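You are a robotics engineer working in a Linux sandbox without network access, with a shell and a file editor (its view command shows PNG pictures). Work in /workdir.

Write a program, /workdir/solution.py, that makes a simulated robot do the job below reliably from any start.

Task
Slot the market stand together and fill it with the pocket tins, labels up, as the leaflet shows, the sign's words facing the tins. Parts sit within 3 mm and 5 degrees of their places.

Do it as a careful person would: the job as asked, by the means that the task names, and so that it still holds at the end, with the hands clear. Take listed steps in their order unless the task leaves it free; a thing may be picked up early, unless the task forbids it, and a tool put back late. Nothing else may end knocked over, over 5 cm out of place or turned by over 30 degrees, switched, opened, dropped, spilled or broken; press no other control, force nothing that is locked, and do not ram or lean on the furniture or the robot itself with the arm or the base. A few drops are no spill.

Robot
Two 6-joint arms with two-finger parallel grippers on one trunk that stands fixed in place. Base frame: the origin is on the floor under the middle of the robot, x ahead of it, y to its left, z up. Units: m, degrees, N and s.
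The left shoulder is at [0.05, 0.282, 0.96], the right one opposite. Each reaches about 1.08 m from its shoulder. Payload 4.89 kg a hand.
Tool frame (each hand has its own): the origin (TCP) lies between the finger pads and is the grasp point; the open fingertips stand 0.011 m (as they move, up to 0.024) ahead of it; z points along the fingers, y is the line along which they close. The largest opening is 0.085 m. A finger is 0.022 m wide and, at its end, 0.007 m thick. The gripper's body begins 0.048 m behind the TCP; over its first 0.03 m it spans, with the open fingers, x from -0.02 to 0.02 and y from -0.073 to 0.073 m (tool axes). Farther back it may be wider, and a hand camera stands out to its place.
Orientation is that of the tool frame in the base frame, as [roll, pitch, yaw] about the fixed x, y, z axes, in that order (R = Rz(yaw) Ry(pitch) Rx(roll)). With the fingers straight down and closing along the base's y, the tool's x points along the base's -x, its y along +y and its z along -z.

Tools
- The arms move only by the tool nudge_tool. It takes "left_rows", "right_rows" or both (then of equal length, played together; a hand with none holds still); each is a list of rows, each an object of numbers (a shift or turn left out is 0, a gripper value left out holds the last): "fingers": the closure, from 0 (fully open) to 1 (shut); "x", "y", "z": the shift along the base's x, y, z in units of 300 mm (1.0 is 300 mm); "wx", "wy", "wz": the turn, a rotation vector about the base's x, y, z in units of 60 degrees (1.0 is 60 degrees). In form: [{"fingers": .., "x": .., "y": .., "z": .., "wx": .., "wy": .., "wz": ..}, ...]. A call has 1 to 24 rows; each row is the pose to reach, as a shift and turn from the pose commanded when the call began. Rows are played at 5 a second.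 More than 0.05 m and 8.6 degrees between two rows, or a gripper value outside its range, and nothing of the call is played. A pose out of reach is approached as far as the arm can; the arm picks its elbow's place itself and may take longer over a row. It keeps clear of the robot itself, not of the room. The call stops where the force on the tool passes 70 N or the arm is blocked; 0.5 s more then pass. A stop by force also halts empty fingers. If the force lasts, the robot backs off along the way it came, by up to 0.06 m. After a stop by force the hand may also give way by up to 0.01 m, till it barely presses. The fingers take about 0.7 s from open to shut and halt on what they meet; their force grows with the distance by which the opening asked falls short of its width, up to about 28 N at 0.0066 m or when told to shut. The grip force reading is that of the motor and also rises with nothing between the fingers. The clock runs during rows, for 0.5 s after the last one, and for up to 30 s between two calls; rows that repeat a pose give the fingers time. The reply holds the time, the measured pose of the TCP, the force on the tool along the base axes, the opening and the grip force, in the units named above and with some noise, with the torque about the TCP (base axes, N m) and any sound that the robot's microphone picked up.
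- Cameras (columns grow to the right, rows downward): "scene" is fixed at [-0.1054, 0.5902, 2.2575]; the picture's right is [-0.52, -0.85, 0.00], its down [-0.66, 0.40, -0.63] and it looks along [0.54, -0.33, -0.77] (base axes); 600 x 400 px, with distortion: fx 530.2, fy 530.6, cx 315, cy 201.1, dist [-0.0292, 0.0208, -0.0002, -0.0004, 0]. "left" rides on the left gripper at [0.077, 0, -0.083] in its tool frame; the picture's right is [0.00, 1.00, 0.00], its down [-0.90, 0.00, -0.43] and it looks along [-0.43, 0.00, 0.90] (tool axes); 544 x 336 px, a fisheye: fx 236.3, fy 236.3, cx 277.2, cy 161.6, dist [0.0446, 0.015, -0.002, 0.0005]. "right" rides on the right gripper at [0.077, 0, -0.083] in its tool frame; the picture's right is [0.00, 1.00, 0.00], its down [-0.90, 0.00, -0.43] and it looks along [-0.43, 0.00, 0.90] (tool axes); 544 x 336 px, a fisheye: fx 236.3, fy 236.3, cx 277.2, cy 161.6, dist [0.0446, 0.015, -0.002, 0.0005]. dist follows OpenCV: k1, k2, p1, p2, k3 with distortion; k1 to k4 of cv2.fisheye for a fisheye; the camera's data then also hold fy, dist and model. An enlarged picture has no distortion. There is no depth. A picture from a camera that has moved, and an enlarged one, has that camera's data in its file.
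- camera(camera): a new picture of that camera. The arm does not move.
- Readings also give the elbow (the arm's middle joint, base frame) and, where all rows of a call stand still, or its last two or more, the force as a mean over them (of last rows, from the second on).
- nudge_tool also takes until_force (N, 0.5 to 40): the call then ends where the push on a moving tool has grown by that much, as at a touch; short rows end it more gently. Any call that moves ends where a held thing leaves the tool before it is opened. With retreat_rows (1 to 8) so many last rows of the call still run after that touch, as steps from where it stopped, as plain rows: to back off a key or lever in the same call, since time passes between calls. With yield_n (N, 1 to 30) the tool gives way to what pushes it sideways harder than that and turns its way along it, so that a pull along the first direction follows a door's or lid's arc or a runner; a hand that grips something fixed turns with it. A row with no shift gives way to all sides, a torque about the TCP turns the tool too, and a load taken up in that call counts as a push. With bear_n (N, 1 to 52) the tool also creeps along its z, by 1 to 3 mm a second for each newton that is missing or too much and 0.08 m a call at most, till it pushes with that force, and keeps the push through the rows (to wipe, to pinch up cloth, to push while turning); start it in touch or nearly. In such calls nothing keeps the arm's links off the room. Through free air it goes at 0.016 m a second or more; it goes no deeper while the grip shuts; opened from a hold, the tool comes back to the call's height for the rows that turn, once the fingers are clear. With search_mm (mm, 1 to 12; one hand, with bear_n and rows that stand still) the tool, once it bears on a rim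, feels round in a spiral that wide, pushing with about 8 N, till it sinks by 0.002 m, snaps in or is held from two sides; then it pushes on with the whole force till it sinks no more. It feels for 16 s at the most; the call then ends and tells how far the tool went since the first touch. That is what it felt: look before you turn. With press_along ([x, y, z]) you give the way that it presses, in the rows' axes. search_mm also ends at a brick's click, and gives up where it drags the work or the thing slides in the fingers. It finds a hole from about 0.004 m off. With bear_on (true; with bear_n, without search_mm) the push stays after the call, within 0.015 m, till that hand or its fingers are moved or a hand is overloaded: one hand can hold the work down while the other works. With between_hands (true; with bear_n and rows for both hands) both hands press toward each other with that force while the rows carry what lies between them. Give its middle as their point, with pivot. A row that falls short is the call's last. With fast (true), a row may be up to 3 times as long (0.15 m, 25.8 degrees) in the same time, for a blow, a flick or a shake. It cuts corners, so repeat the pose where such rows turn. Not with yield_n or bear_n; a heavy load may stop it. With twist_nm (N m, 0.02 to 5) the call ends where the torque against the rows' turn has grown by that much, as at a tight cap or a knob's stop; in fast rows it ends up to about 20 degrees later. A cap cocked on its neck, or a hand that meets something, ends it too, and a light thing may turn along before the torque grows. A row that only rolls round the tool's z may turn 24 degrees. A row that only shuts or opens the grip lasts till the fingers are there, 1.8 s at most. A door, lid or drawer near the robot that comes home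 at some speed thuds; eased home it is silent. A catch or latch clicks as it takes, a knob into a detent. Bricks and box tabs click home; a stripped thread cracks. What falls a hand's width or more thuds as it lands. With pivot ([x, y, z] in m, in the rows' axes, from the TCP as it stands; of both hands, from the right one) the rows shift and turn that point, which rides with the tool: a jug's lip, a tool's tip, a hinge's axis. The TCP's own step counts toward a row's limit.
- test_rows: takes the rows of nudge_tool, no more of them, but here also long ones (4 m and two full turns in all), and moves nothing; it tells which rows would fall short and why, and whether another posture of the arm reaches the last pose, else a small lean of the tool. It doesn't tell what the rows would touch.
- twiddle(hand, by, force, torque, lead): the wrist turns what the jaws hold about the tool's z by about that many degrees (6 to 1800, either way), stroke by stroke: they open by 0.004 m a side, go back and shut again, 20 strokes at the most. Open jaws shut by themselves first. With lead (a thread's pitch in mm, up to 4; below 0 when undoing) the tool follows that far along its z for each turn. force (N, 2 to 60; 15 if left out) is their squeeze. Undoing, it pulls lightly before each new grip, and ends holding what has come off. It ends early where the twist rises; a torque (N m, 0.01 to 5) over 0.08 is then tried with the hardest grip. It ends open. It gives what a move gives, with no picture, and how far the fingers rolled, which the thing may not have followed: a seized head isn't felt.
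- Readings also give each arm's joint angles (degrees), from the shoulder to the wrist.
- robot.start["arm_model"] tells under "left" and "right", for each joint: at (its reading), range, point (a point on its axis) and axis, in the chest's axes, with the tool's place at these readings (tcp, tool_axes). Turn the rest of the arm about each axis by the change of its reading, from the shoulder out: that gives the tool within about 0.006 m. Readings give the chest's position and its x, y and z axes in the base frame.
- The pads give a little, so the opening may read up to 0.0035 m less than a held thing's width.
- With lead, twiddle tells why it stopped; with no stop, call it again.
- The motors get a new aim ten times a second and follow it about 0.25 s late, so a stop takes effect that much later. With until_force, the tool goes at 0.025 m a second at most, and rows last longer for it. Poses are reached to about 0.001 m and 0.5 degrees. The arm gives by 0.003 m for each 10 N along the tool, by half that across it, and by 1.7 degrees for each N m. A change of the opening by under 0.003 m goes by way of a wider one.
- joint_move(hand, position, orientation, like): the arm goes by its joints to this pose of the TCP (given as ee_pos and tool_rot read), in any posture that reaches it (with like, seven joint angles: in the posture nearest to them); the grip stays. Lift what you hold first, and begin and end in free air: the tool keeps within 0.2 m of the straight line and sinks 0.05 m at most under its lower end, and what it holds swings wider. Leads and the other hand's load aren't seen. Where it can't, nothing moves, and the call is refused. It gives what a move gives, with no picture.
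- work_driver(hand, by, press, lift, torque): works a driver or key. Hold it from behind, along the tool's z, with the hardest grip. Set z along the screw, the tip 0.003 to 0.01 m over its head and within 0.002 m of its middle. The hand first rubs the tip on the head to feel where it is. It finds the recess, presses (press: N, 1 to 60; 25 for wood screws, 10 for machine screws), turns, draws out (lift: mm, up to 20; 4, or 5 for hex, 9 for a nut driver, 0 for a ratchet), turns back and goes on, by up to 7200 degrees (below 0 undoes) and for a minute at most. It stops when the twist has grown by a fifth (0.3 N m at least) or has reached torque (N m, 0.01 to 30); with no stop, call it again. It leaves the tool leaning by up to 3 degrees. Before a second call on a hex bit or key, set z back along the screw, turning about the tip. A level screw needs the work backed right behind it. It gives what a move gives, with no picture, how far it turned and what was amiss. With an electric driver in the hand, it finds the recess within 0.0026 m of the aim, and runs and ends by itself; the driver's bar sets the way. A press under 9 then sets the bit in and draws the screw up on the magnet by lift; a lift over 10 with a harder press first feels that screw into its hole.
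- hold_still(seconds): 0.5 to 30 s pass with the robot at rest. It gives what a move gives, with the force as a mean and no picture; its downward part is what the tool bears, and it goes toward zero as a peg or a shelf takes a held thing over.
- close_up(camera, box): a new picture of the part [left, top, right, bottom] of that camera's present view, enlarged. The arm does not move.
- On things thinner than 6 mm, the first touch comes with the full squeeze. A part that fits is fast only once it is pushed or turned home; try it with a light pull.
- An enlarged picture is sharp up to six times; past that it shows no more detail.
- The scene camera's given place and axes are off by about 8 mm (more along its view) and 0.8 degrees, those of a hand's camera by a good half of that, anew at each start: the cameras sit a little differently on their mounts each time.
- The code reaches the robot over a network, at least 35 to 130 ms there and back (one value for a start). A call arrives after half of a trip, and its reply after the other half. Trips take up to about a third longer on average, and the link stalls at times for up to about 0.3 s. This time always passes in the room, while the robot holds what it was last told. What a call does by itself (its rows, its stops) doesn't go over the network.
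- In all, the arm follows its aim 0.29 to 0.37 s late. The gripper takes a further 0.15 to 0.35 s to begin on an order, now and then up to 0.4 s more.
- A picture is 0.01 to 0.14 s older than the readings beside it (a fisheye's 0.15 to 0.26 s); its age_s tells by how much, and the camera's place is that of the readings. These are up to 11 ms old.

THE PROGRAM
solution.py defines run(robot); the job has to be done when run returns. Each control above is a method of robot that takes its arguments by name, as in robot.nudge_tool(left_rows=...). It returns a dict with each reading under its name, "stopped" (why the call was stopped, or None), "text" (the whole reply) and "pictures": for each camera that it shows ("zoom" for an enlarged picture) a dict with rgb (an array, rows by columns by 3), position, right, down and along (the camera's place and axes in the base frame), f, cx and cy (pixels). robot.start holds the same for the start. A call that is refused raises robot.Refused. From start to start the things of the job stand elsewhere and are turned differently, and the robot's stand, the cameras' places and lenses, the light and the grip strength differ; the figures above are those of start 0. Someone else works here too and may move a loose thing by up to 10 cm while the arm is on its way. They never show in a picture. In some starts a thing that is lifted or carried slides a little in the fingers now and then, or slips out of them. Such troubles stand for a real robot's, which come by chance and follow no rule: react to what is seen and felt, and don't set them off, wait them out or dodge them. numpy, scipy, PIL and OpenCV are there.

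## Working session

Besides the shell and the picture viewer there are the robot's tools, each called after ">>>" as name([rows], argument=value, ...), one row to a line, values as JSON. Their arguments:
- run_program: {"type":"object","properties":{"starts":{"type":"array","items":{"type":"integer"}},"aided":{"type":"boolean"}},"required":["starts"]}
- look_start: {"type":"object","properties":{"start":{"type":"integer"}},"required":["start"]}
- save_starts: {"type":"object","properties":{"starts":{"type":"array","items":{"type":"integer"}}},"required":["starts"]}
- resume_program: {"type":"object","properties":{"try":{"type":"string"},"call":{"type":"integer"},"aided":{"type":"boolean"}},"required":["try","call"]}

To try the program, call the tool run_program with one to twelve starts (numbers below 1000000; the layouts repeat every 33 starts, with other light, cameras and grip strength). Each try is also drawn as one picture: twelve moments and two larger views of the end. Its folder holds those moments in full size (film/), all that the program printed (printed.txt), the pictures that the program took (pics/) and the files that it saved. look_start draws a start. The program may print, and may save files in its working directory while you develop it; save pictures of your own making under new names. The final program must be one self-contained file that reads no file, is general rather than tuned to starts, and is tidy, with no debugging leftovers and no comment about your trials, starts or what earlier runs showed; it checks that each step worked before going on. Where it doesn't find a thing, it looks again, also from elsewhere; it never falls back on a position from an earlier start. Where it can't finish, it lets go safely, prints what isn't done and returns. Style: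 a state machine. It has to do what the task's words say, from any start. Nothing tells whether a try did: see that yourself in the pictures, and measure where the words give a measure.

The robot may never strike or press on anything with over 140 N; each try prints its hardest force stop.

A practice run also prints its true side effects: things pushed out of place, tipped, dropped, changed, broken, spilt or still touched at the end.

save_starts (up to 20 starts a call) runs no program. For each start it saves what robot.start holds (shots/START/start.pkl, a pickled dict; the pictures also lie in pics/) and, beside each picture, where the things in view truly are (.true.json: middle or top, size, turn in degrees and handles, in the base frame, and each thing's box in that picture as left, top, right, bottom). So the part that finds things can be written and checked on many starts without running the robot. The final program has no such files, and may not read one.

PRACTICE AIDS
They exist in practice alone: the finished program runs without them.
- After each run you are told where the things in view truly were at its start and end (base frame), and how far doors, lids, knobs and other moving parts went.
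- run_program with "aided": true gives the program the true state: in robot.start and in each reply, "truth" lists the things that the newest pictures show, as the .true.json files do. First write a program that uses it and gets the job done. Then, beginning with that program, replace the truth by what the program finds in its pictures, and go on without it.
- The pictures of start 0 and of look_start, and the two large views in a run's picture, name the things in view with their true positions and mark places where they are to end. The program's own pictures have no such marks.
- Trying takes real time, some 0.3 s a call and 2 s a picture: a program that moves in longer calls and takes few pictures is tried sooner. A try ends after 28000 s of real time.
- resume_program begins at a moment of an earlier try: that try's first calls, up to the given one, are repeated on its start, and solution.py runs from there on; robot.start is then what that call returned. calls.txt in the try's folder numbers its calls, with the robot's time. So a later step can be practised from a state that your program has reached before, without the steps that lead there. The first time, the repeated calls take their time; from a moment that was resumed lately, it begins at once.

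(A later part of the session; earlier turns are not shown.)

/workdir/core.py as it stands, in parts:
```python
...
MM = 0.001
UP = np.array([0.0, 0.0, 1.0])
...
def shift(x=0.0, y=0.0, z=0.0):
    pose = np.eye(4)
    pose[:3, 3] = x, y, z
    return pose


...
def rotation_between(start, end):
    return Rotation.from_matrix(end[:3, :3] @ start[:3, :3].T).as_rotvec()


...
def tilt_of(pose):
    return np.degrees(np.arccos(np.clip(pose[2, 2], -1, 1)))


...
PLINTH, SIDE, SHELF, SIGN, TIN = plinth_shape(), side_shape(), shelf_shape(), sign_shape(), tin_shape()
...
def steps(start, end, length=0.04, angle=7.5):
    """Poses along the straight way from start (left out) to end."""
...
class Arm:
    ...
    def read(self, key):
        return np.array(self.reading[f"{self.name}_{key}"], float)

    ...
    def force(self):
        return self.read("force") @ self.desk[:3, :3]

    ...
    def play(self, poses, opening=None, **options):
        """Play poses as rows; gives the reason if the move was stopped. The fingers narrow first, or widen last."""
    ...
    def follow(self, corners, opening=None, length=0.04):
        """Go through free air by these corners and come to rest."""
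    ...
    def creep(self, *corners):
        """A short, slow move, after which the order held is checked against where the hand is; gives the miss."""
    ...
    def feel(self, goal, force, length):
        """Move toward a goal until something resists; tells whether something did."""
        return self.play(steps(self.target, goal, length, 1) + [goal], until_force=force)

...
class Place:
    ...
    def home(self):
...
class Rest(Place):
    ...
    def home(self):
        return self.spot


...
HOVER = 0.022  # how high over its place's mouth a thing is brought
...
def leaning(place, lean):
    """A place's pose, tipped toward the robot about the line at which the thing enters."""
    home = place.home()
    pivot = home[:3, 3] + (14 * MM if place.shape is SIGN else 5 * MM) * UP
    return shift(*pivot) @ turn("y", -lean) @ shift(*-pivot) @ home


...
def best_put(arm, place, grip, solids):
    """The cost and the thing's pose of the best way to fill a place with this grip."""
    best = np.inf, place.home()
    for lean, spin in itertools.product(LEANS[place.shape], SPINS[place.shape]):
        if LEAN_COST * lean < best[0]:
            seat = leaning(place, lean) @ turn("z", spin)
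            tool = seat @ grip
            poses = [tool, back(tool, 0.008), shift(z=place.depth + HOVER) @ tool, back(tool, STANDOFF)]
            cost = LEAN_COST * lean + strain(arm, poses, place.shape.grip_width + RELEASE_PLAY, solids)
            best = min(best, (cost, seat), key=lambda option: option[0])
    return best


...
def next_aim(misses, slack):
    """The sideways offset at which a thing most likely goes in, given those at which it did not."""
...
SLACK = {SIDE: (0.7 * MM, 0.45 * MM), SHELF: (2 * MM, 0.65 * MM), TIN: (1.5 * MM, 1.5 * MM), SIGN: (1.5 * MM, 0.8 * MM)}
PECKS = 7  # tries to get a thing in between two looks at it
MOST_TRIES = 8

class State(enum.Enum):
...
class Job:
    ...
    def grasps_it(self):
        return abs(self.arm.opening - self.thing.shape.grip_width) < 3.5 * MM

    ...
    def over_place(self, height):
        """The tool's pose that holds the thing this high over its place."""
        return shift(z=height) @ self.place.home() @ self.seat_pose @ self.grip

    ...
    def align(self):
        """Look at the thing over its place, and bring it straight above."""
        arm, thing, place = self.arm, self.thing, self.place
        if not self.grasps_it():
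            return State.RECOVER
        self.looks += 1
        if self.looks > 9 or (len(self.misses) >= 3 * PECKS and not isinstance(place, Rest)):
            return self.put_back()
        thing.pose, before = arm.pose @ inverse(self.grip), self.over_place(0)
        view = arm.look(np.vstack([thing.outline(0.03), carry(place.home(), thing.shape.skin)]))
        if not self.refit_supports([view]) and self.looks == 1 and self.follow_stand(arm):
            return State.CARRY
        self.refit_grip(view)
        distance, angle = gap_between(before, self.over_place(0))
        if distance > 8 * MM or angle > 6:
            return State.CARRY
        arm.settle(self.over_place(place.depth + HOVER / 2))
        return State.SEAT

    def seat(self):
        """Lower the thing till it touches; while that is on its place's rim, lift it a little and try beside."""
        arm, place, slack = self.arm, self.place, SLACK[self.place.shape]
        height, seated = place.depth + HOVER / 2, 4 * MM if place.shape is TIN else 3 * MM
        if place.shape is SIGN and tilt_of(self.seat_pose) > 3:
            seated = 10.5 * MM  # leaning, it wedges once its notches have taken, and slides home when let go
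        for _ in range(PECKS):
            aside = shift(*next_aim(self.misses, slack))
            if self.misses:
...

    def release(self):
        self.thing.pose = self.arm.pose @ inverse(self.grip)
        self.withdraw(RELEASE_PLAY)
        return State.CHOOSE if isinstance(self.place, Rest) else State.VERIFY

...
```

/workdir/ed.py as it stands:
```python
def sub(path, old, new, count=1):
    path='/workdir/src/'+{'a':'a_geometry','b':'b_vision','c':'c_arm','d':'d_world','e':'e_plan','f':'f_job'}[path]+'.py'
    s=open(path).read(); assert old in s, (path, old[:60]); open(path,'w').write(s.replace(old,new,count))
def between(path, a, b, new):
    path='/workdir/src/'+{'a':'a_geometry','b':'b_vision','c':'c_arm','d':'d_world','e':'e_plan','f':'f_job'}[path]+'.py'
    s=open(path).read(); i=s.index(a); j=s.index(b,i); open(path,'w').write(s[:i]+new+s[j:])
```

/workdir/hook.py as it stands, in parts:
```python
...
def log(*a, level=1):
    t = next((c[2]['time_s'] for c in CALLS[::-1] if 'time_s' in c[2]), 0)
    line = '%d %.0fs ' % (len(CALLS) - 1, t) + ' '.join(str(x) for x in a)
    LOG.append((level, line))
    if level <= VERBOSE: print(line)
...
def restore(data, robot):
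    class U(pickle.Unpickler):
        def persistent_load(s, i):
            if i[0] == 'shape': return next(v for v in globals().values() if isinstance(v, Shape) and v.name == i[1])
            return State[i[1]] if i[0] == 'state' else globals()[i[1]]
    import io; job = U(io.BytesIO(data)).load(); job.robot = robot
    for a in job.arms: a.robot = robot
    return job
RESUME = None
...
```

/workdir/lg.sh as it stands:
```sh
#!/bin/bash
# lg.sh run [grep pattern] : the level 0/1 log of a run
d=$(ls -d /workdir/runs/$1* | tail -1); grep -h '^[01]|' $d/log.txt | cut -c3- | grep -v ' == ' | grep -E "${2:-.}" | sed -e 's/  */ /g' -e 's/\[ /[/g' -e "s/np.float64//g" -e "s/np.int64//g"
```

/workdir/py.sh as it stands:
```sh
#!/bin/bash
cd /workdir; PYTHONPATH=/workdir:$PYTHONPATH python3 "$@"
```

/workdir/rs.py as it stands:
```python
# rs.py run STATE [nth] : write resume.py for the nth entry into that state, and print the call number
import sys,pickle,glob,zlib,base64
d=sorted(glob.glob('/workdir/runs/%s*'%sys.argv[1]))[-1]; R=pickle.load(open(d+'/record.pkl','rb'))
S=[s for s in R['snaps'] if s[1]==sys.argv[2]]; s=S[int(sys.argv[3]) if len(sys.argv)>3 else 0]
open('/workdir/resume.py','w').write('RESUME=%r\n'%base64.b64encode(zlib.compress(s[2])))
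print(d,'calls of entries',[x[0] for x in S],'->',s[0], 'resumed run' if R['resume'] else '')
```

```bash
cd /workdir; cat > /tmp/e.py <<'E'
from ed import *
sub('e','(14 * MM if place.shape is SIGN else 5 * MM) * UP','(place.depth - 5 * MM if place.shape is SIGN else 5 * MM) * UP')
sub('e','shift(z=place.depth + HOVER) @ tool,','seat @ shift(z=place.depth + HOVER) @ grip,')
sub('f','return shift(z=height) @ self.place.home() @ self.seat_pose @ self.grip','return self.place.home() @ self.seat_pose @ shift(z=height) @ self.grip')
between('f','SLACK = ','MOST_TRIES','''SLACK = {SIDE: (0.7 * MM, 2 * MM), SHELF: (2 * MM, 2 * MM), TIN: (1.5 * MM, 1.5 * MM), SIGN: (1.2 * MM, 3 * MM)}
PECKS = 3  # tries to get a thing in between two looks at it
RUB_STEPS = np.repeat([1.1, -1.1], [3, 7]) * MM
RUB_LOAD = 3.0
GIVE = 0.28 * MM  # how far the arm gives for each newton
''')
between('f','''    def seat(self)''','''    def release(self)''','''    def offset(self):
        """Where the held thing is: across its place, and how high over it."""
        seat = self.place.home() @ self.seat_pose
        x, y, z = (self.arm.pose - self.over_place(0))[:3, 3]
        return np.array([x, y, z / seat[2, 2]]) - z / seat[2, 2] * seat[:3, 2] * (1, 1, 0)

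    def raised(self, height):
        """The arm's present aim, moved along the way in which the thing enters."""
        return shift(*height * (self.place.home() @ self.seat_pose)[:3, 2]) @ self.arm.target

    def lower(self, force):
        """Lower the thing till it meets this force; tells whether it is then in its place."""
        self.arm.feel(self.raised(-self.offset()[2] - 3 * MM), force, 1.5 * MM)
        log("peck", self.offset() * 1e3, np.degrees(rotation_between(self.over_place(0), self.arm.pose)), self.arm.force)  #dev
        if self.place.shape is SIGN and tilt_of(self.seat_pose) > 3:
            return self.offset()[2] < 11 * MM  # leaning, it wedges once its notches have taken, and slides home when let go
        return self.offset()[2] < (4 * MM if self.place.shape is TIN else 3 * MM)

    def rub(self):
        """Slide the thing to and fro on its place's rim under a light load; tells whether it went in."""
        arm = self.arm
        for step in RUB_STEPS:
            goal = shift(y=step) @ self.raised((arm.force[2] - RUB_LOAD) * GIVE)
            arm.play(steps(arm.target, goal, 0.4 * MM) + [goal] * 2)
            log("  rub", self.offset() * 1e3, arm.force)  #dev
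            if (arm.force[2] < RUB_LOAD / 3 or abs(arm.force[1]) > 2 * RUB_LOAD) and self.lower(4):
                return True
        return False

    def seat(self):
        """Lower the thing; if it stops short of its place, rub it along the rim, and then try a little beside."""
        arm, place = self.arm, self.place
        for _ in range(PECKS):
            if self.misses:
                aside = shift(*next_aim(self.misses, SLACK[place.shape]))
                arm.creep(aside @ self.over_place(place.depth + 3 * MM))
            seated = self.lower(4)
            if not seated and self.offset()[2] < place.depth - 4 * MM:
                seated = self.lower(8)
            miss, too_high = self.offset(), place.depth + (-4 * MM if place.shape is SIGN else 3 * MM)
            if not seated and place.shape is not TIN and miss[2] < too_high:
                seated = self.rub()
            if not self.grasps_it():
                return State.RECOVER
            if seated:
                return State.RELEASE
            self.misses.append(miss[:2])
            on_rim = abs(self.offset()[2] - place.depth) < 3 * MM
            if on_rim and place.shape in (TIN, SHELF) and (len(self.misses) >= 2 * PECKS or isinstance(place, Rest)):
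                return State.RELEASE  # it lies steady where it is, and can be taken up again
            arm.follow([self.raised(max(place.depth - self.offset()[2], 0) + 3 * MM)], length=0.008)
            if not on_rim:
                break  # it may have swivelled or slid in the fingers
        arm.follow([self.raised(HOVER / 2)], length=0.008)
        return State.ALIGN

''')
sub('f','len(self.misses) >= 3 * PECKS','len(self.misses) > 2 * PECKS')
s=open('/workdir/hook.py').read()
if 'DEFAULTS' not in s:
    s=s.replace("    for a in job.arms: a.robot = robot\n    return job","""    for a in job.arms: a.robot = robot; a.__dict__.setdefault('pad_offset', None)  # DEFAULTS
    for t in job.desk.things + [job.thing] * bool(job.thing): t.__dict__.setdefault('failed', [])
    return job""")
    open('/workdir/hook.py','w').write(s)
E
./py.sh /tmp/e.py; ./py.sh rs.py 016_start41 CARRY 15; ./lg.sh 016_start41 'carry'; echo "VERBOSE=1" > verbose.py; ./mk.sh resume.py verbose.py
```

```text
/workdir/runs/016_start41 calls of entries [37, 60, 85, 104, 130, 130, 145, 187, 202, 238, 253, 268, 285, 300, 317, 332, 348, 417, 437, 504, 522] -> 332 
37 85s carry left side 0.3 [0. 0. 0.] [0. 0. 0.]
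60 140s carry right side 0.2 [0. 0. 0.] [0. 0. 0.]
85 194s carry lowest shelf 0.6 [0. 0. 0.] [0. 0. 0.]
104 231s carry middle shelf 0.7 [0. 0. 0.] [0. 0. 0.]
130 280s carry top shelf inf [0. 0. 0.] [0. 0. 0.]
130 280s carry rest 0.6 [0. 0. 0.] [0. 0. 0.]
145 308s carry top shelf 17.0 [-0. 0.5 0. ] [6. 0. 0.]
187 386s carry calendula tin 1 0.1 [0. 0. 0.] [0. 0. -30.]
202 423s carry calendula tin 2 0.3 [0. 0. 0.] [0. 0. 0.]
238 492s carry calendula tin 3 0.2 [0. 0. 0.] [0. 0. 0.]
253 524s carry comfrey tin 1 0.0 [0. 0. 0.] [0. 0. 30.]
268 553s carry comfrey tin 2 0.1 [0. 0. 0.] [0. 0. 15.]
285 585s carry comfrey tin 3 0.1 [0. 0. 0.] [0. 0. 30.]
300 616s carry lavender tin 1 0.0 [0. 0. 0.] [0. 0. 30.]
317 649s carry lavender tin 2 0.2 [0. 0. 0.] [0. 0. 30.]
332 682s carry lavender tin 3 0.3 [0. 0. 0.] [0. 0. 15.]
348 722s carry sign 28.2 [0. 2.9 0.3] [12. -0. -0.]
417 842s carry rest 0.2 [0. 0. 0.] [0. 0. 0.]
437 895s carry sign 24.7 [0. 2.4 0.2] [10. -0. -0.]
504 1012s carry rest 0.2 [0. 0. 0.] [0. 0. 0.]
522 1059s carry sign 24.8 [0. 2.4 0.2] [10. -0. -0.]
```

```bash
cd /workdir && ls && wc -l src/* && cat mk.sh && cat src/a_geometry.py
```

```text
__pycache__
bev.py
cal0.pkl
core.py
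dev.py
dv.py
ed.py
exp1.py
exp2.py
fitp.py
hook.py
kin.py
lg.sh
lib0.py
mk.sh
mont.py
off.py
pics
py.sh
resume.py
rs.py
runs
shots
sm.py
solution.py
src
start0
t1.py
t2.py
t_dry.py
t_fit.py
t_hand.py
t_lean.py
t_plan.py
t_spot.py
t_tins.py
tab.py
tab2.py
verbose.py
vis0.py
  268 src/a_geometry.py
  254 src/b_vision.py
  279 src/c_arm.py
  213 src/d_world.py
  143 src/e_plan.py
  497 src/f_job.py
 1654 total
#!/bin/bash
# mk.sh [dev file ...] : build solution.py from src, with development hooks appended; mk.sh final : without them
cd /workdir; cat src/[a-z]_*.py > core.py; cat core.py hook.py > dev.py
if [ "$1" == final ]; then grep -v '#dev$' core.py > solution.py; else cat dev.py "$@" > solution.py; fi
python3 -m py_compile solution.py
"""Slot the market stand together and fill it with the pocket tins.

The job follows the leaflet: two sides, three shelves, the calendula, comfrey
and lavender tins from the lowest shelf up, and last the sign.

Things are found by fitting their edges to enlarged pictures of the hand
cameras. Poses are 4 x 4 matrices in the desk frame: its origin is the middle
of the plinth's top, x points to the back of the stand, y to the left, z up.
"""
import enum
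import functools
import itertools

import cv2
import numpy as np
from scipy.optimize import least_squares
from scipy.spatial.transform import Rotation

MM = 0.001
UP = np.array([0.0, 0.0, 1.0])
FULL_OPENING = 0.085
SPARE_REACH = 4 * MM

# The kit's dimensions.
DESK_Z = -22 * MM
MAT_Z = -13 * MM
GROOVE_X, GROOVE_Y, GROOVE_DEPTH = 7 * MM, 98 * MM, 14 * MM
TABS = [(-71 * MM, 34 * MM), (-13 * MM, 64 * MM), (45 * MM, 94 * MM)]  # along a side, tread height
TAB_HEIGHT = 13 * MM
FORK_X, FORK_TOP, SIGN_SEAT, NOTCH = 87 * MM, 152 * MM, 120 * MM, 12 * MM
POCKETS = (-60 * MM, 0.0, 60 * MM)
POCKET_FLOOR = 5.5 * MM
ROW_COLOURS = ("calendula", "comfrey", "lavender")


# ---------------------------------------------------------------- poses

def shift(x=0.0, y=0.0, z=0.0):
    pose = np.eye(4)
    pose[:3, 3] = x, y, z
    return pose


def turn(axes, degrees):
    pose = np.eye(4)
    pose[:3, :3] = Rotation.from_euler(axes, degrees, degrees=True).as_matrix()
    return pose


def twist(vector):
    """The pose of a shift (first three numbers) and a rotation vector (last three)."""
    pose = shift(*vector[:3])
    pose[:3, :3] = cv2.Rodrigues(np.array(vector[3:], float))[0]
    return pose


def inverse(pose):
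    result = np.eye(4)
    result[:3, :3] = pose[:3, :3].T
    result[:3, 3] = -pose[:3, :3].T @ pose[:3, 3]
    return result


def carry(pose, points):
    return np.asarray(points) @ pose[:3, :3].T + pose[:3, 3]


def placed(pose, position):
    """The same orientation at another position."""
    result = pose.copy()
    result[:3, 3] = position
    return result


def rotation_between(start, end):
    return Rotation.from_matrix(end[:3, :3] @ start[:3, :3].T).as_rotvec()


def gap_between(a, b):
    """Distance and angle (degrees) between two poses."""
    return np.linalg.norm(a[:3, 3] - b[:3, 3]), np.degrees(np.linalg.norm(rotation_between(a, b)))


def heading_of(pose):
    """The turn about the vertical, read from the y axis."""
    return np.degrees(np.arctan2(-pose[0, 1], pose[1, 1]))


def tilt_of(pose):
    return np.degrees(np.arccos(np.clip(pose[2, 2], -1, 1)))


def wrap(degrees):
    return (degrees + 180) % 360 - 180


def hand_pose(heading, tilt):
    """Fingers down, leaning by tilt toward the heading; the camera trails behind."""
    return turn("yz", [180 - tilt, heading])


# ---------------------------------------------------------------- models of the things

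def boxes_mm(*boxes):
    """Boxes given as (x0, x1, y0, y1, z0, z1) in mm, as an array of low and high corners."""
    return np.sort(np.array(boxes, float).reshape(-1, 3, 2), axis=2).transpose(0, 2, 1) * MM


def corners_of(boxes, margin=0.0):
    """The corners of one box round them all."""
    return np.array(list(itertools.product(*zip(boxes[:, 0].min(0) - margin, boxes[:, 1].max(0) + margin))))


def skin(boxes, spacing):
    """Points that cover the faces of the boxes."""
    points = []
    for low, high in boxes:
        axes = [np.linspace(a, b, int(np.ceil((b - a) / spacing)) + 1) for a, b in zip(low, high)]
        grid = np.stack(np.meshgrid(*axes), -1).reshape(-1, 3)
        points.append(grid[((grid == low) | (grid == high)).any(1)])
    return np.vstack(points)


def polyline(corners, facing=(0, 0, 0), closed=True):
    """Samples (point, tangent, facing) along straight edges between corners given in mm."""
    corners = np.array(corners, float) * MM
    samples = []
    for a, b in list(zip(corners, np.roll(corners, -1, 0)))[:None if closed else -1]:
        length = np.linalg.norm(b - a)
        if length > 5 * MM:
            count = int(np.clip(length / (3 * MM), 3, 30))
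            for part in np.linspace(2 * MM / length, 1 - 2 * MM / length, count):
                samples.append([a + part * (b - a), (b - a) / length, facing])
    return samples


def rectangle(x0, x1, y0, y1, z, facing=(0, 0, 1)):
    return polyline([(x0, y0, z), (x1, y0, z), (x1, y1, z), (x0, y1, z)], facing)


def circle(x, z, radius, count, rise=1.0, outward=0.0):
    samples = []
    for angle in np.arange(count) * 2 * np.pi / count:
        out = np.array([np.cos(angle), np.sin(angle), 0])
        samples.append([(radius * out + (x, 0, z)) * MM, np.cross(UP, out), rise * UP + outward * out])
    return samples


def board(outline, thickness):
    """The edges of an upright board with this outline (x, z)."""
    half = thickness / 2
    samples = [s for y in (-half, half) for s in polyline([(x, y, z) for x, z in outline])]
    return samples + [s for x, z in outline for s in polyline([(x, -half, z), (x, half, z)], closed=False)]


class Shape:
    """A thing's visible edges, and boxes that stand for its bulk."""

    def __init__(self, name, samples, boxes, grip_width=0.0, round_=False):
        self.name, self.boxes, self.grip_width, self.round = name, boxes, grip_width, round_
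        self.points, self.tangents, self.facings = np.array(samples, float).transpose(1, 0, 2)
        self.rising = round_ & (self.facings[:, 2] == 1)  # a label's edge, which is whiter outside
        self.skin = skin(boxes, 8 * MM)
        self.middle = (self.skin.min(0) + self.skin.max(0)) / 2


def plinth_shape():
    samples = rectangle(-118, 118, -118, 118, 0) + rectangle(-114, -100, -110, 110, 0)
    samples += rectangle(-92.7, 106.7, 93.05, 102.95, 0) + rectangle(-92.7, 106.7, -102.95, -93.05, 0)
    return Shape("plinth", samples, boxes_mm((-118, 118, -118, 118, -22, 0)))


def side_shape():
    outline, boxes = [(-99, 1)], []
    for (x, z), front in zip(np.array(TABS) / MM, (-99, -41, 17)):
        outline += [(front, z), (x - 10, z), (x - 10, z + 10), (x - 8, z + 13), (x + 8, z + 13),
                    (x + 10, z + 10), (x + 10, z), (front + 58, z)]
        boxes += [(front, 99, -4.5, 4.5, 0, z), (x - 9, x + 9, -4.5, 4.5, 0, z + 13)]
    outline += [(75, 152), (82, 152), (83.3, 148), (83.3, 132), (90.7, 132), (90.7, 148), (92, 152),
                (99, 152), (99, 1)]
    boxes += [(75, 99, -4.5, 4.5, 0, 132), (75, 82.5, -4.5, 4.5, 130, 152), (91.5, 99, -4.5, 4.5, 130, 152)]
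    return Shape("side", board(outline, 9), boxes_mm(*boxes), 9 * MM)


def shelf_shape():
    samples = rectangle(-114, 114, -26, 26, 11, (0, 0, 0)) + rectangle(-114, 114, -26, 26, 0, (0, 0, 0))
    samples += rectangle(-103.2, -92.8, -10.6, 10.6, 11) + rectangle(92.8, 103.2, -10.6, 10.6, 11)
    for x in POCKETS:
        samples += circle(x / MM, 11, 21.2, 28)
    return Shape("shelf", samples, boxes_mm((-114, 114, -26, 26, 0, 11)), 52 * MM)


def sign_shape():
    outline = [(-114, 1), (-114, 62), (114, 62), (114, 1), (103.3, 1), (103.3, 13), (92.7, 13), (92.7, 1),
               (-92.7, 1), (-92.7, 13), (-103.3, 13), (-103.3, 1)]
    face = (0, -1, 0)
    samples = board(outline, 6) + polyline([(-80.5, -3, 19), (80.5, -3, 19), (80.5, -3, 55), (-80.5, -3, 55)], face)
    boxes = boxes_mm((-114, 114, -3, 3, 13, 62), (-92.7, 92.7, -3, 3, 0, 14),
                     (-114, -103.3, -3, 3, 0, 14), (103.3, 114, -3, 3, 0, 14))
    return Shape("sign", samples, boxes, 6 * MM)


def tin_shape():
    samples = circle(0, 19, 18.3, 48) + circle(0, 1.0, 19.3, 24, -0.15, 1.0)
    boxes = boxes_mm((-20, 20, -9, 9, 0, 19), (-9, 9, -20, 20, 0, 19), (-16, 16, -16, 16, 0, 19))
    return Shape("tin", samples, boxes, 40 * MM, round_=True)


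PLINTH, SIDE, SHELF, SIGN, TIN = plinth_shape(), side_shape(), shelf_shape(), sign_shape(), tin_shape()


def fingertip(opening):
    """How far the fingertips stand ahead of the TCP."""
    return np.sqrt(0.0572 ** 2 - (opening / 2 - 0.006) ** 2) - 0.0331


def gripper_boxes(opening):
    tip, gap = fingertip(opening) / MM, opening / 2 / MM
    boxes = [(-20, 20, -40, 40, -90, -48), (-39, 39, -39, 39, -200, -88)]
    for s in (-1, 1):
        boxes += [(-11, 11, s * gap, s * (gap + 7), tip - 36, tip),
                  (-8, 8, s * (gap + 7), s * (gap + 12), tip - 36, tip - 8),
                  (-18, 18, s * gap, s * (gap + 16), -60, tip - 33),
                  (-14, 14, s * gap, s * (gap + 31), -60, tip - 41),
                  (-20, 20, s * 30, s * max(62, gap + 31), -90, -46)]
    return boxes_mm(*boxes)


CAMERA_BOXES = boxes_mm((64, 102, -15, 15, -113, -76), (38, 70, -7, 7, -127, -98), (-58, -28, -22, 22, -120, -76))


class Solid:
    """Boxes at a pose."""

    def __init__(self, boxes, pose=np.eye(4)):
        self.boxes, self.back = boxes, inverse(pose)
        corners = carry(pose, corners_of(boxes))
        self.low, self.high = corners.min(0), corners.max(0)


def hidden(eye, points, solids):
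    """Which points the solids hide from the eye."""
    result = np.zeros(len(points), bool)
    for solid in solids:
        origin = carry(solid.back, eye)
        rays = (carry(solid.back, points) - origin)[:, None] + 1e-12
        a, b = (solid.boxes[:, 0] + 0.3 * MM - origin) / rays, (solid.boxes[:, 1] - 0.3 * MM - origin) / rays
        enter, leave = np.minimum(a, b).max(2), np.maximum(a, b).min(2)
        result |= ((enter < leave) & (enter < 1) & (leave > 0)).any(1)
    return result


def clearance(points, solids, enough=0.03):
    """The least distance from the points to the solids; negative inside them."""
    x, y, z = np.ascontiguousarray(points.T)
    least, low, high = enough, np.array([x.min(), y.min(), z.min()]), np.array([x.max(), y.max(), z.max()])
    for solid in solids:
        (x0, y0, z0), (x1, y1, z1) = solid.low - max(least, 0), solid.high + max(least, 0)
        if low[2] < z1 and low[1] < y1 and high[1] > y0 and low[0] < x1 and high[0] > x0:
            near = points[(z < z1) & (z > z0) & (y < y1) & (y > y0) & (x < x1) & (x > x0)]
            if len(near):
                near = carry(solid.back, near)[:, None]
                beyond = np.maximum(solid.boxes[:, 0] - near, near - solid.boxes[:, 1])
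                distance = np.linalg.norm(np.maximum(beyond, 0), axis=2) + np.minimum(beyond.max(2), 0)
                least = min(least, distance.min())
    return least
```

```bash
cd /workdir && cat src/b_vision.py
```

```text
# ---------------------------------------------------------------- seeing

CONTRAST = np.array([[1 / 3, 1 / 3, 1 / 3], [1.0, -1.0, 0.0], [0.0, 0.8, -0.8]], np.float32)
EDGE_MIN = 0.035
RIM_SCALE = 2000  # pixels per metre from which the bare rim round a label shows
BINS = 8


def camera_pose(picture):
    u, _, v = np.linalg.svd(np.column_stack([picture["right"], picture["down"], picture["along"]]))
    pose = shift(*picture["position"])
    pose[:3, :3] = u @ v
    return pose


def distort(picture, rays):
    """The pixels at which a camera with a real lens shows rays given in its own axes."""
    k = picture["dist"]
    off_axis = np.hypot(rays[..., 0], rays[..., 1]) + 1e-9
    if picture["model"] == "fisheye":
        t = np.arctan2(off_axis, rays[..., 2])
        radius = t * (1 + k[0] * t ** 2 + k[1] * t ** 4 + k[2] * t ** 6 + k[3] * t ** 8)
    else:
        t = np.minimum(off_axis / np.maximum(rays[..., 2], 1e-6), 2)
        radius = t * (1 + k[0] * t ** 2 + k[1] * t ** 4)
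    scale = (radius / off_axis)[..., None] * (picture["f"], picture["fy"])
    return rays[..., :2] * scale + (picture["cx"], picture["cy"])


def sample(image, pixels):
    pixels = pixels.astype(np.float32)
    return cv2.remap(image, pixels[..., 0], pixels[..., 1], cv2.INTER_LINEAR, borderMode=cv2.BORDER_REPLICATE)


class View:
    """An enlarged picture, with the camera's and the hand's poses when it was taken."""

    def __init__(self, picture, tool, eye, opening):
        self.rgb = np.asarray(picture["rgb"])
        self.f, self.centre = picture["f"], np.array([picture["cx"], picture["cy"]])
        self.tool, self.camera, self.opening, self.blockers = tool, tool @ eye, opening, []
        self.image = cv2.GaussianBlur(self.rgb.astype(np.float32) @ CONTRAST.T, (0, 0), 0.8)
        self.size = np.array(self.rgb.shape[1::-1])

    def project(self, points):
        local = carry(inverse(self.camera), points)
        depth = np.maximum(local[..., 2], 1e-3)
        return self.centre + self.f * local[..., :2] / depth[..., None], depth

    def shows(self, points, solids=(), border=4):
        pixels, depth = self.project(points)
        inside = ((pixels > border) & (pixels < self.size - 1 - border)).all(1) & (depth > 0.015)
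        fingers = gripper_boxes(self.opening) + np.array([-1, 1])[:, None] * 1.5 * MM
        return inside & ~hidden(self.camera[:3, 3], points, [Solid(fingers, self.tool), *self.blockers, *solids])

    def colours(self, points):
        return sample(self.rgb, self.project(points)[0][None])[0].astype(float)

    def edges(self, shape, pose, solids=()):
        """The samples of a shape that should show: indices, pixels, unit normals and pixels per metre."""
        points = carry(pose, shape.points)
        sight = self.camera[:3, 3] - points
        sight /= np.linalg.norm(sight, axis=1, keepdims=True)
        facing = np.sum(shape.facings @ pose[:3, :3].T * sight, 1)
        tangents = shape.tangents @ pose[:3, :3].T
        own = [] if shape.round else [Solid(shape.boxes, pose)]
        index = np.flatnonzero(self.shows(points, [*own, *solids])
                               & ((facing > 0.12) | ~shape.facings.any(1))
                               & (np.abs(np.sum(tangents * sight, 1)) < 0.97))
        pixels, depth = self.project(points[index])
        along = self.project(points[index] + 1e-4 * tangents[index])[0] - pixels
        along /= np.linalg.norm(along, axis=1, keepdims=True) + 1e-12
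        return index, pixels, along[:, ::-1] * (-1, 1), self.f / depth

    def match(self, shape, pose, reach, solids=()):
        """For each sample that should show, the picture's edge within reach (m) across it."""
        index, pixels, normals, scale = self.edges(shape, pose, solids)
        if not len(index):
            return index, pixels, normals, np.zeros(0), scale
        span = np.clip(reach * scale, 1.5, 30)[:, None]
        steps = np.arange(-np.ceil(span.max()) - 1, np.ceil(span.max()) + 1.1, 0.5)
        line = pixels[:, None] + steps[:, None] * normals[:, None]
        aside = 1.5 * normals[:, None, ::-1] * (1, -1)
        before, on, after = (sample(self.image, line + k * aside) for k in (-1, 0, 1))
        profile = (before + on + after) / 3
        across = np.linalg.norm(profile[:, 2:] - profile[:, :-2], axis=2)
        lengthwise = np.linalg.norm(after - before, axis=2)[:, 1:-1] / 3
        light = profile[..., 0].mean(1, keepdims=True) + 25
        a, b, c, steps = across[:, :-2], across[:, 1:-1], across[:, 2:], steps[2:-2]
        peak = (b >= a) & (b > c) & (b > 2 * lengthwise[:, 1:-1]) & (b > EDGE_MIN * light) & (np.abs(steps) <= span)
        whiteness = (profile @ np.linalg.inv(CONTRAST).T).min(2)
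        rising = shape.rising[index] & (scale > RIM_SCALE)
        peak &= ~rising[:, None] | (whiteness[:, 3:-1] > whiteness[:, 1:-3])
        merit = np.where(peak, np.sqrt(b / light) * np.exp(-(steps / span) ** 2), 0)
        best = np.arange(len(index)), merit.argmax(1)
        offset = steps[best[1]] + 0.25 * (a - c)[best] / np.minimum((a - 2 * b + c)[best], -1e-6)
        strength = np.where(peak[best], (b / light)[best], 0)
        offset = np.where(peak[best], offset, 0)
        return index, pixels + offset[:, None] * normals, normals, strength, scale

    def edge_maps(self, radius):
        """How much more than its surroundings each pixel lies near an edge, for each edge direction."""
        gx, gy = (cv2.Sobel(self.image, cv2.CV_32F, *d, scale=0.125) for d in ((1, 0), (0, 1)))
        xx, yy, xy = (gx * gx).sum(2), (gy * gy).sum(2), (gx * gy).sum(2)
        power = np.hypot(xx - yy, 2 * xy) / (cv2.blur(self.image[..., 0], (9, 9)) + 25) ** 2
        strength, direction = power / (power + (2 * EDGE_MIN) ** 2), np.arctan2(2 * xy, xx - yy) / 2
        disc = cv2.getStructuringElement(cv2.MORPH_ELLIPSE, (2 * radius + 1,) * 2)
        maps = []
        for k in range(BINS):
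            near = cv2.dilate((strength * np.cos(direction - k * np.pi / BINS) ** 10).astype(np.float32), disc)
            near = cv2.GaussianBlur(near, (0, 0), 0.6 * radius)
            maps.append(near - 0.7 * cv2.blur(near, (10 * radius + 1,) * 2))
        return np.array(maps)


class Fit:
    """A pose, the share of the expected edges that the pictures bear out, and how many they are."""

    def __init__(self, pose, shares, count):
        self.pose, self.shares, self.count = pose, shares, count
        self.support = min(shares, default=0.0)

    def good(self, support=0.55, count=25):
        return self.support >= support and self.count >= count


def fit_pose(shape, pose, views, sigma, reach=3 * MM, solids=()):
    """Refine a pose. Sigma is how far it may be off: three shifts (mm) and three turns (degrees), in its own axes."""
    stiffness = np.diag(1 / (np.r_[np.array(sigma[:3]) * MM, np.radians(sigma[3:])] + 1e-7) ** 2)
    prior, change = pose, np.zeros(6)
    for reach in np.geomspace(reach, 0.7 * MM, max(3, int(2.5 * np.log2(reach / (0.35 * MM))))):
        matches = [view.match(shape, pose, reach, solids) for view in views]
        for _ in range(3):
            lhs, rhs = stiffness.copy(), -stiffness @ change
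            for view, (index, found, normals, strength, scale) in zip(views, matches):
                to_camera = inverse(view.camera) @ pose
                local = carry(to_camera, shape.points[index])
                flat = local[:, :2] / local[:, 2:]
                error = np.sum((view.centre + view.f * flat - found) * normals, 1)
                pull = np.c_[normals, -np.sum(normals * flat, 1)] * (view.f / local[:, 2:]) @ to_camera[:3, :3]
                jacobian = np.c_[pull, np.cross(shape.points[index], pull)]
                noise = np.maximum(0.5, 0.15 * MM * scale)
                weight = np.minimum(strength / (3 * EDGE_MIN), 1) / (3 * noise) ** 2
                weight /= 1 + (error / np.maximum(noise, 0.35 * reach * scale)) ** 2
                lhs += jacobian.T @ (weight[:, None] * jacobian)
                rhs -= jacobian.T @ (weight * error)
            change += np.linalg.solve(lhs, rhs)
            pose = prior @ twist(change)
    return judge_pose(shape, pose, views, solids)


def judge_pose(shape, pose, views, solids=()):
    shares, count = [], 0
    for view in views:
        index, found, _, strength, scale = view.match(shape, pose, 0.8 * MM, solids)
        error = np.linalg.norm(view.project(carry(pose, shape.points[index]))[0] - found, axis=1)
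        borne_out = (strength > 0) & (error < np.maximum(1.2, 0.6 * MM * scale))
        count += borne_out.sum()
        if len(index) >= 12:
            shares.append(borne_out.mean())
    return Fit(pose, shares, count)


def scan(shape, turns, views, low, high, step, count, plane=np.eye(3)[:2]):
    """The likeliest poses of a shape: each of the given poses is tried at all shifts in a plane from low to high."""
    xs, ys = np.arange(low[0], high[0] + step, step), np.arange(low[1], high[1] + step, step)
    grid = np.stack(np.meshgrid(xs, ys, indexing="ij"), -1).reshape(-1, 2) @ plane
    scores = np.zeros((len(turns), len(grid)), np.float32)
    for view in views:
        axes, centre = view.camera[:3, :3], grid.mean(0) + turns[0][:3, 3]
        maps = view.edge_maps(max(1, round(0.6 * step * view.f / np.linalg.norm(centre - view.camera[:3, 3]))))
        moves = (grid @ axes).astype(np.float32)
        for score, pose in zip(scores, turns):
            points = carry(pose, shape.points)
            eye = view.camera[:3, 3] - grid.mean(0)
            facing = np.sum(shape.facings @ pose[:3, :3].T * (eye - points), 1)
            own = [] if shape.round else [Solid(shape.boxes, pose)]
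            index = np.flatnonzero(~hidden(eye, points, own) & (facing >= 0))
            index = index[np.linspace(0, len(index) - 1, min(len(index), 90)).astype(int)]
            local = carry(inverse(view.camera), points[index]).astype(np.float32)
            for point, along in zip(local, shape.tangents[index] @ pose[:3, :3].T @ axes):
                x, y, z = (moves + point).T
                z = np.maximum(z, 1e-3)
                u, v = x / z, y / z
                direction = np.arctan2(along[0] - u * along[2], v * along[2] - along[1])
                k = np.rint(direction * (BINS / np.pi)).astype(int) % BINS
                u, v = np.rint(u * view.f + view.centre[0]).astype(int), np.rint(v * view.f + view.centre[1]).astype(int)
                inside = (u >= 0) & (u < view.size[0]) & (v >= 0) & (v < view.size[1])
                score += maps[k, v * inside, u * inside] * inside / len(index)
    best = scores.max(0).reshape(len(xs), len(ys))
    peaks = np.flatnonzero((best == cv2.dilate(best, np.ones((5, 5), np.uint8))) & (best > 0))
    peaks = peaks[np.argsort(-best.ravel()[peaks])][:count]
    return [shift(*grid[i]) @ turns[scores[:, i].argmax()] for i in peaks]


def register(view, things, solids, slack):
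    """Correct a view's own pose, which may be off by slack, by known things in it; tells whether they show."""
    samples = []
    for thing in things:
        index, axes = view.edges(thing.shape, thing.pose, solids)[0], thing.pose[:3, :3].T
        samples += zip(carry(thing.pose, thing.shape.points[index]), thing.shape.tangents[index] @ axes,
                       np.zeros((len(index), 3)))
    if len(samples) < 40:
        return False
    scene = Shape("scene", samples, boxes_mm((0, 1, 0, 1, -99, -98)))
    guesses = scan(scene, [np.eye(4)], [view], (-slack, -slack), (slack, slack), 1.5 * MM, 3, view.camera[:3, :2].T)
    sigma = (slack / MM,) * 3 + (50 * slack,) * 3
    fit = max((fit_pose(scene, guess, [view], sigma, 2 * MM) for guess in [np.eye(4), *guesses]), key=lambda fit: fit.count)
    log("register", ps(fit.pose), "%.2f" % fit.support, fit.count)  #dev
    if fit.good():
        view.camera, view.tool = inverse(fit.pose) @ view.camera, inverse(fit.pose) @ view.tool
    return fit.good()


def spot_plinth(pictures):
    """Rough poses of the plinth in the base frame, best first, from whole pictures of any cameras."""
    cell, half = 5 * MM, 29
    xs, ys = np.arange(0.15, 1.3, cell), np.arange(-1.0, 1.0, cell)
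    px, py = np.meshgrid(*[np.arange(-half, half + 1) * cell] * 2, indexing="ij")
    templates = []
    for heading in range(-70, 71, 5):
        x, y = np.moveaxis(np.stack([px, py], -1) @ turn("z", heading)[:2, :2], -1, 0)
        stripe = (abs(x + 0.107) < 0.007) & (abs(y) < 0.11)
        flanks = (abs(x + 0.107) < 0.03) & (abs(y) < 0.13) & ~((abs(x + 0.107) < 0.012) & (abs(y) < 0.115))
        top = (abs(x - 0.01) < 0.1) & (abs(y) < 0.11)
        around = (abs(x) < 0.14) & (abs(y) < 0.14) & ((abs(x) > 0.125) | (abs(y) > 0.125))
        grooves = (abs(x - GROOVE_X) < 0.1) & (abs(abs(y) - GROOVE_Y) < 0.005)
        green = stripe / stripe.sum() - flanks / flanks.sum()
        light = around / around.sum() - 0.5 * top / top.sum() - 0.5 * grooves / grooves.sum()
        templates.append((heading, np.float32(np.dstack([green, 0.25 * light]))))
    features = []
    for picture in pictures:
        r, g, b = np.moveaxis(cv2.GaussianBlur(np.float32(picture["rgb"]), (0, 0), 0.7) + 8, 2, 0)
        light = np.log((r + g + b) / np.median(r + g + b))
        features.append(np.dstack([np.clip(8 * (g - np.maximum(r, b)) / g, 0, 1), np.clip(light, -1.2, 0.3)]))
    found = []
    for z in np.arange(0.66, 0.87, 0.025):
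        plane = np.stack([*np.meshgrid(xs, ys, indexing="ij"), np.full((len(xs), len(ys)), z)], -1)
        above = 0
        for picture, feature in zip(pictures, features):
            pixels = distort(picture, carry(inverse(camera_pose(picture)), plane))
            inside = ((pixels >= 0) & (pixels < feature.shape[1::-1])).all(2)
            above = above + sample(feature, pixels) * inside[..., None]
        for heading, template in templates:
            _, score, _, (j, i) = cv2.minMaxLoc(cv2.matchTemplate(np.float32(above), template, cv2.TM_CCORR))
            found.append((score, shift(xs[i + half], ys[j + half], z) @ turn("z", heading)))
    found.sort(key=lambda item: -item[0])
    distinct = []
    for _, pose in found:
        if all(gap_between(pose, other)[0] > 0.08 for other in distinct):
            distinct.append(pose)
    return distinct[:3]
```

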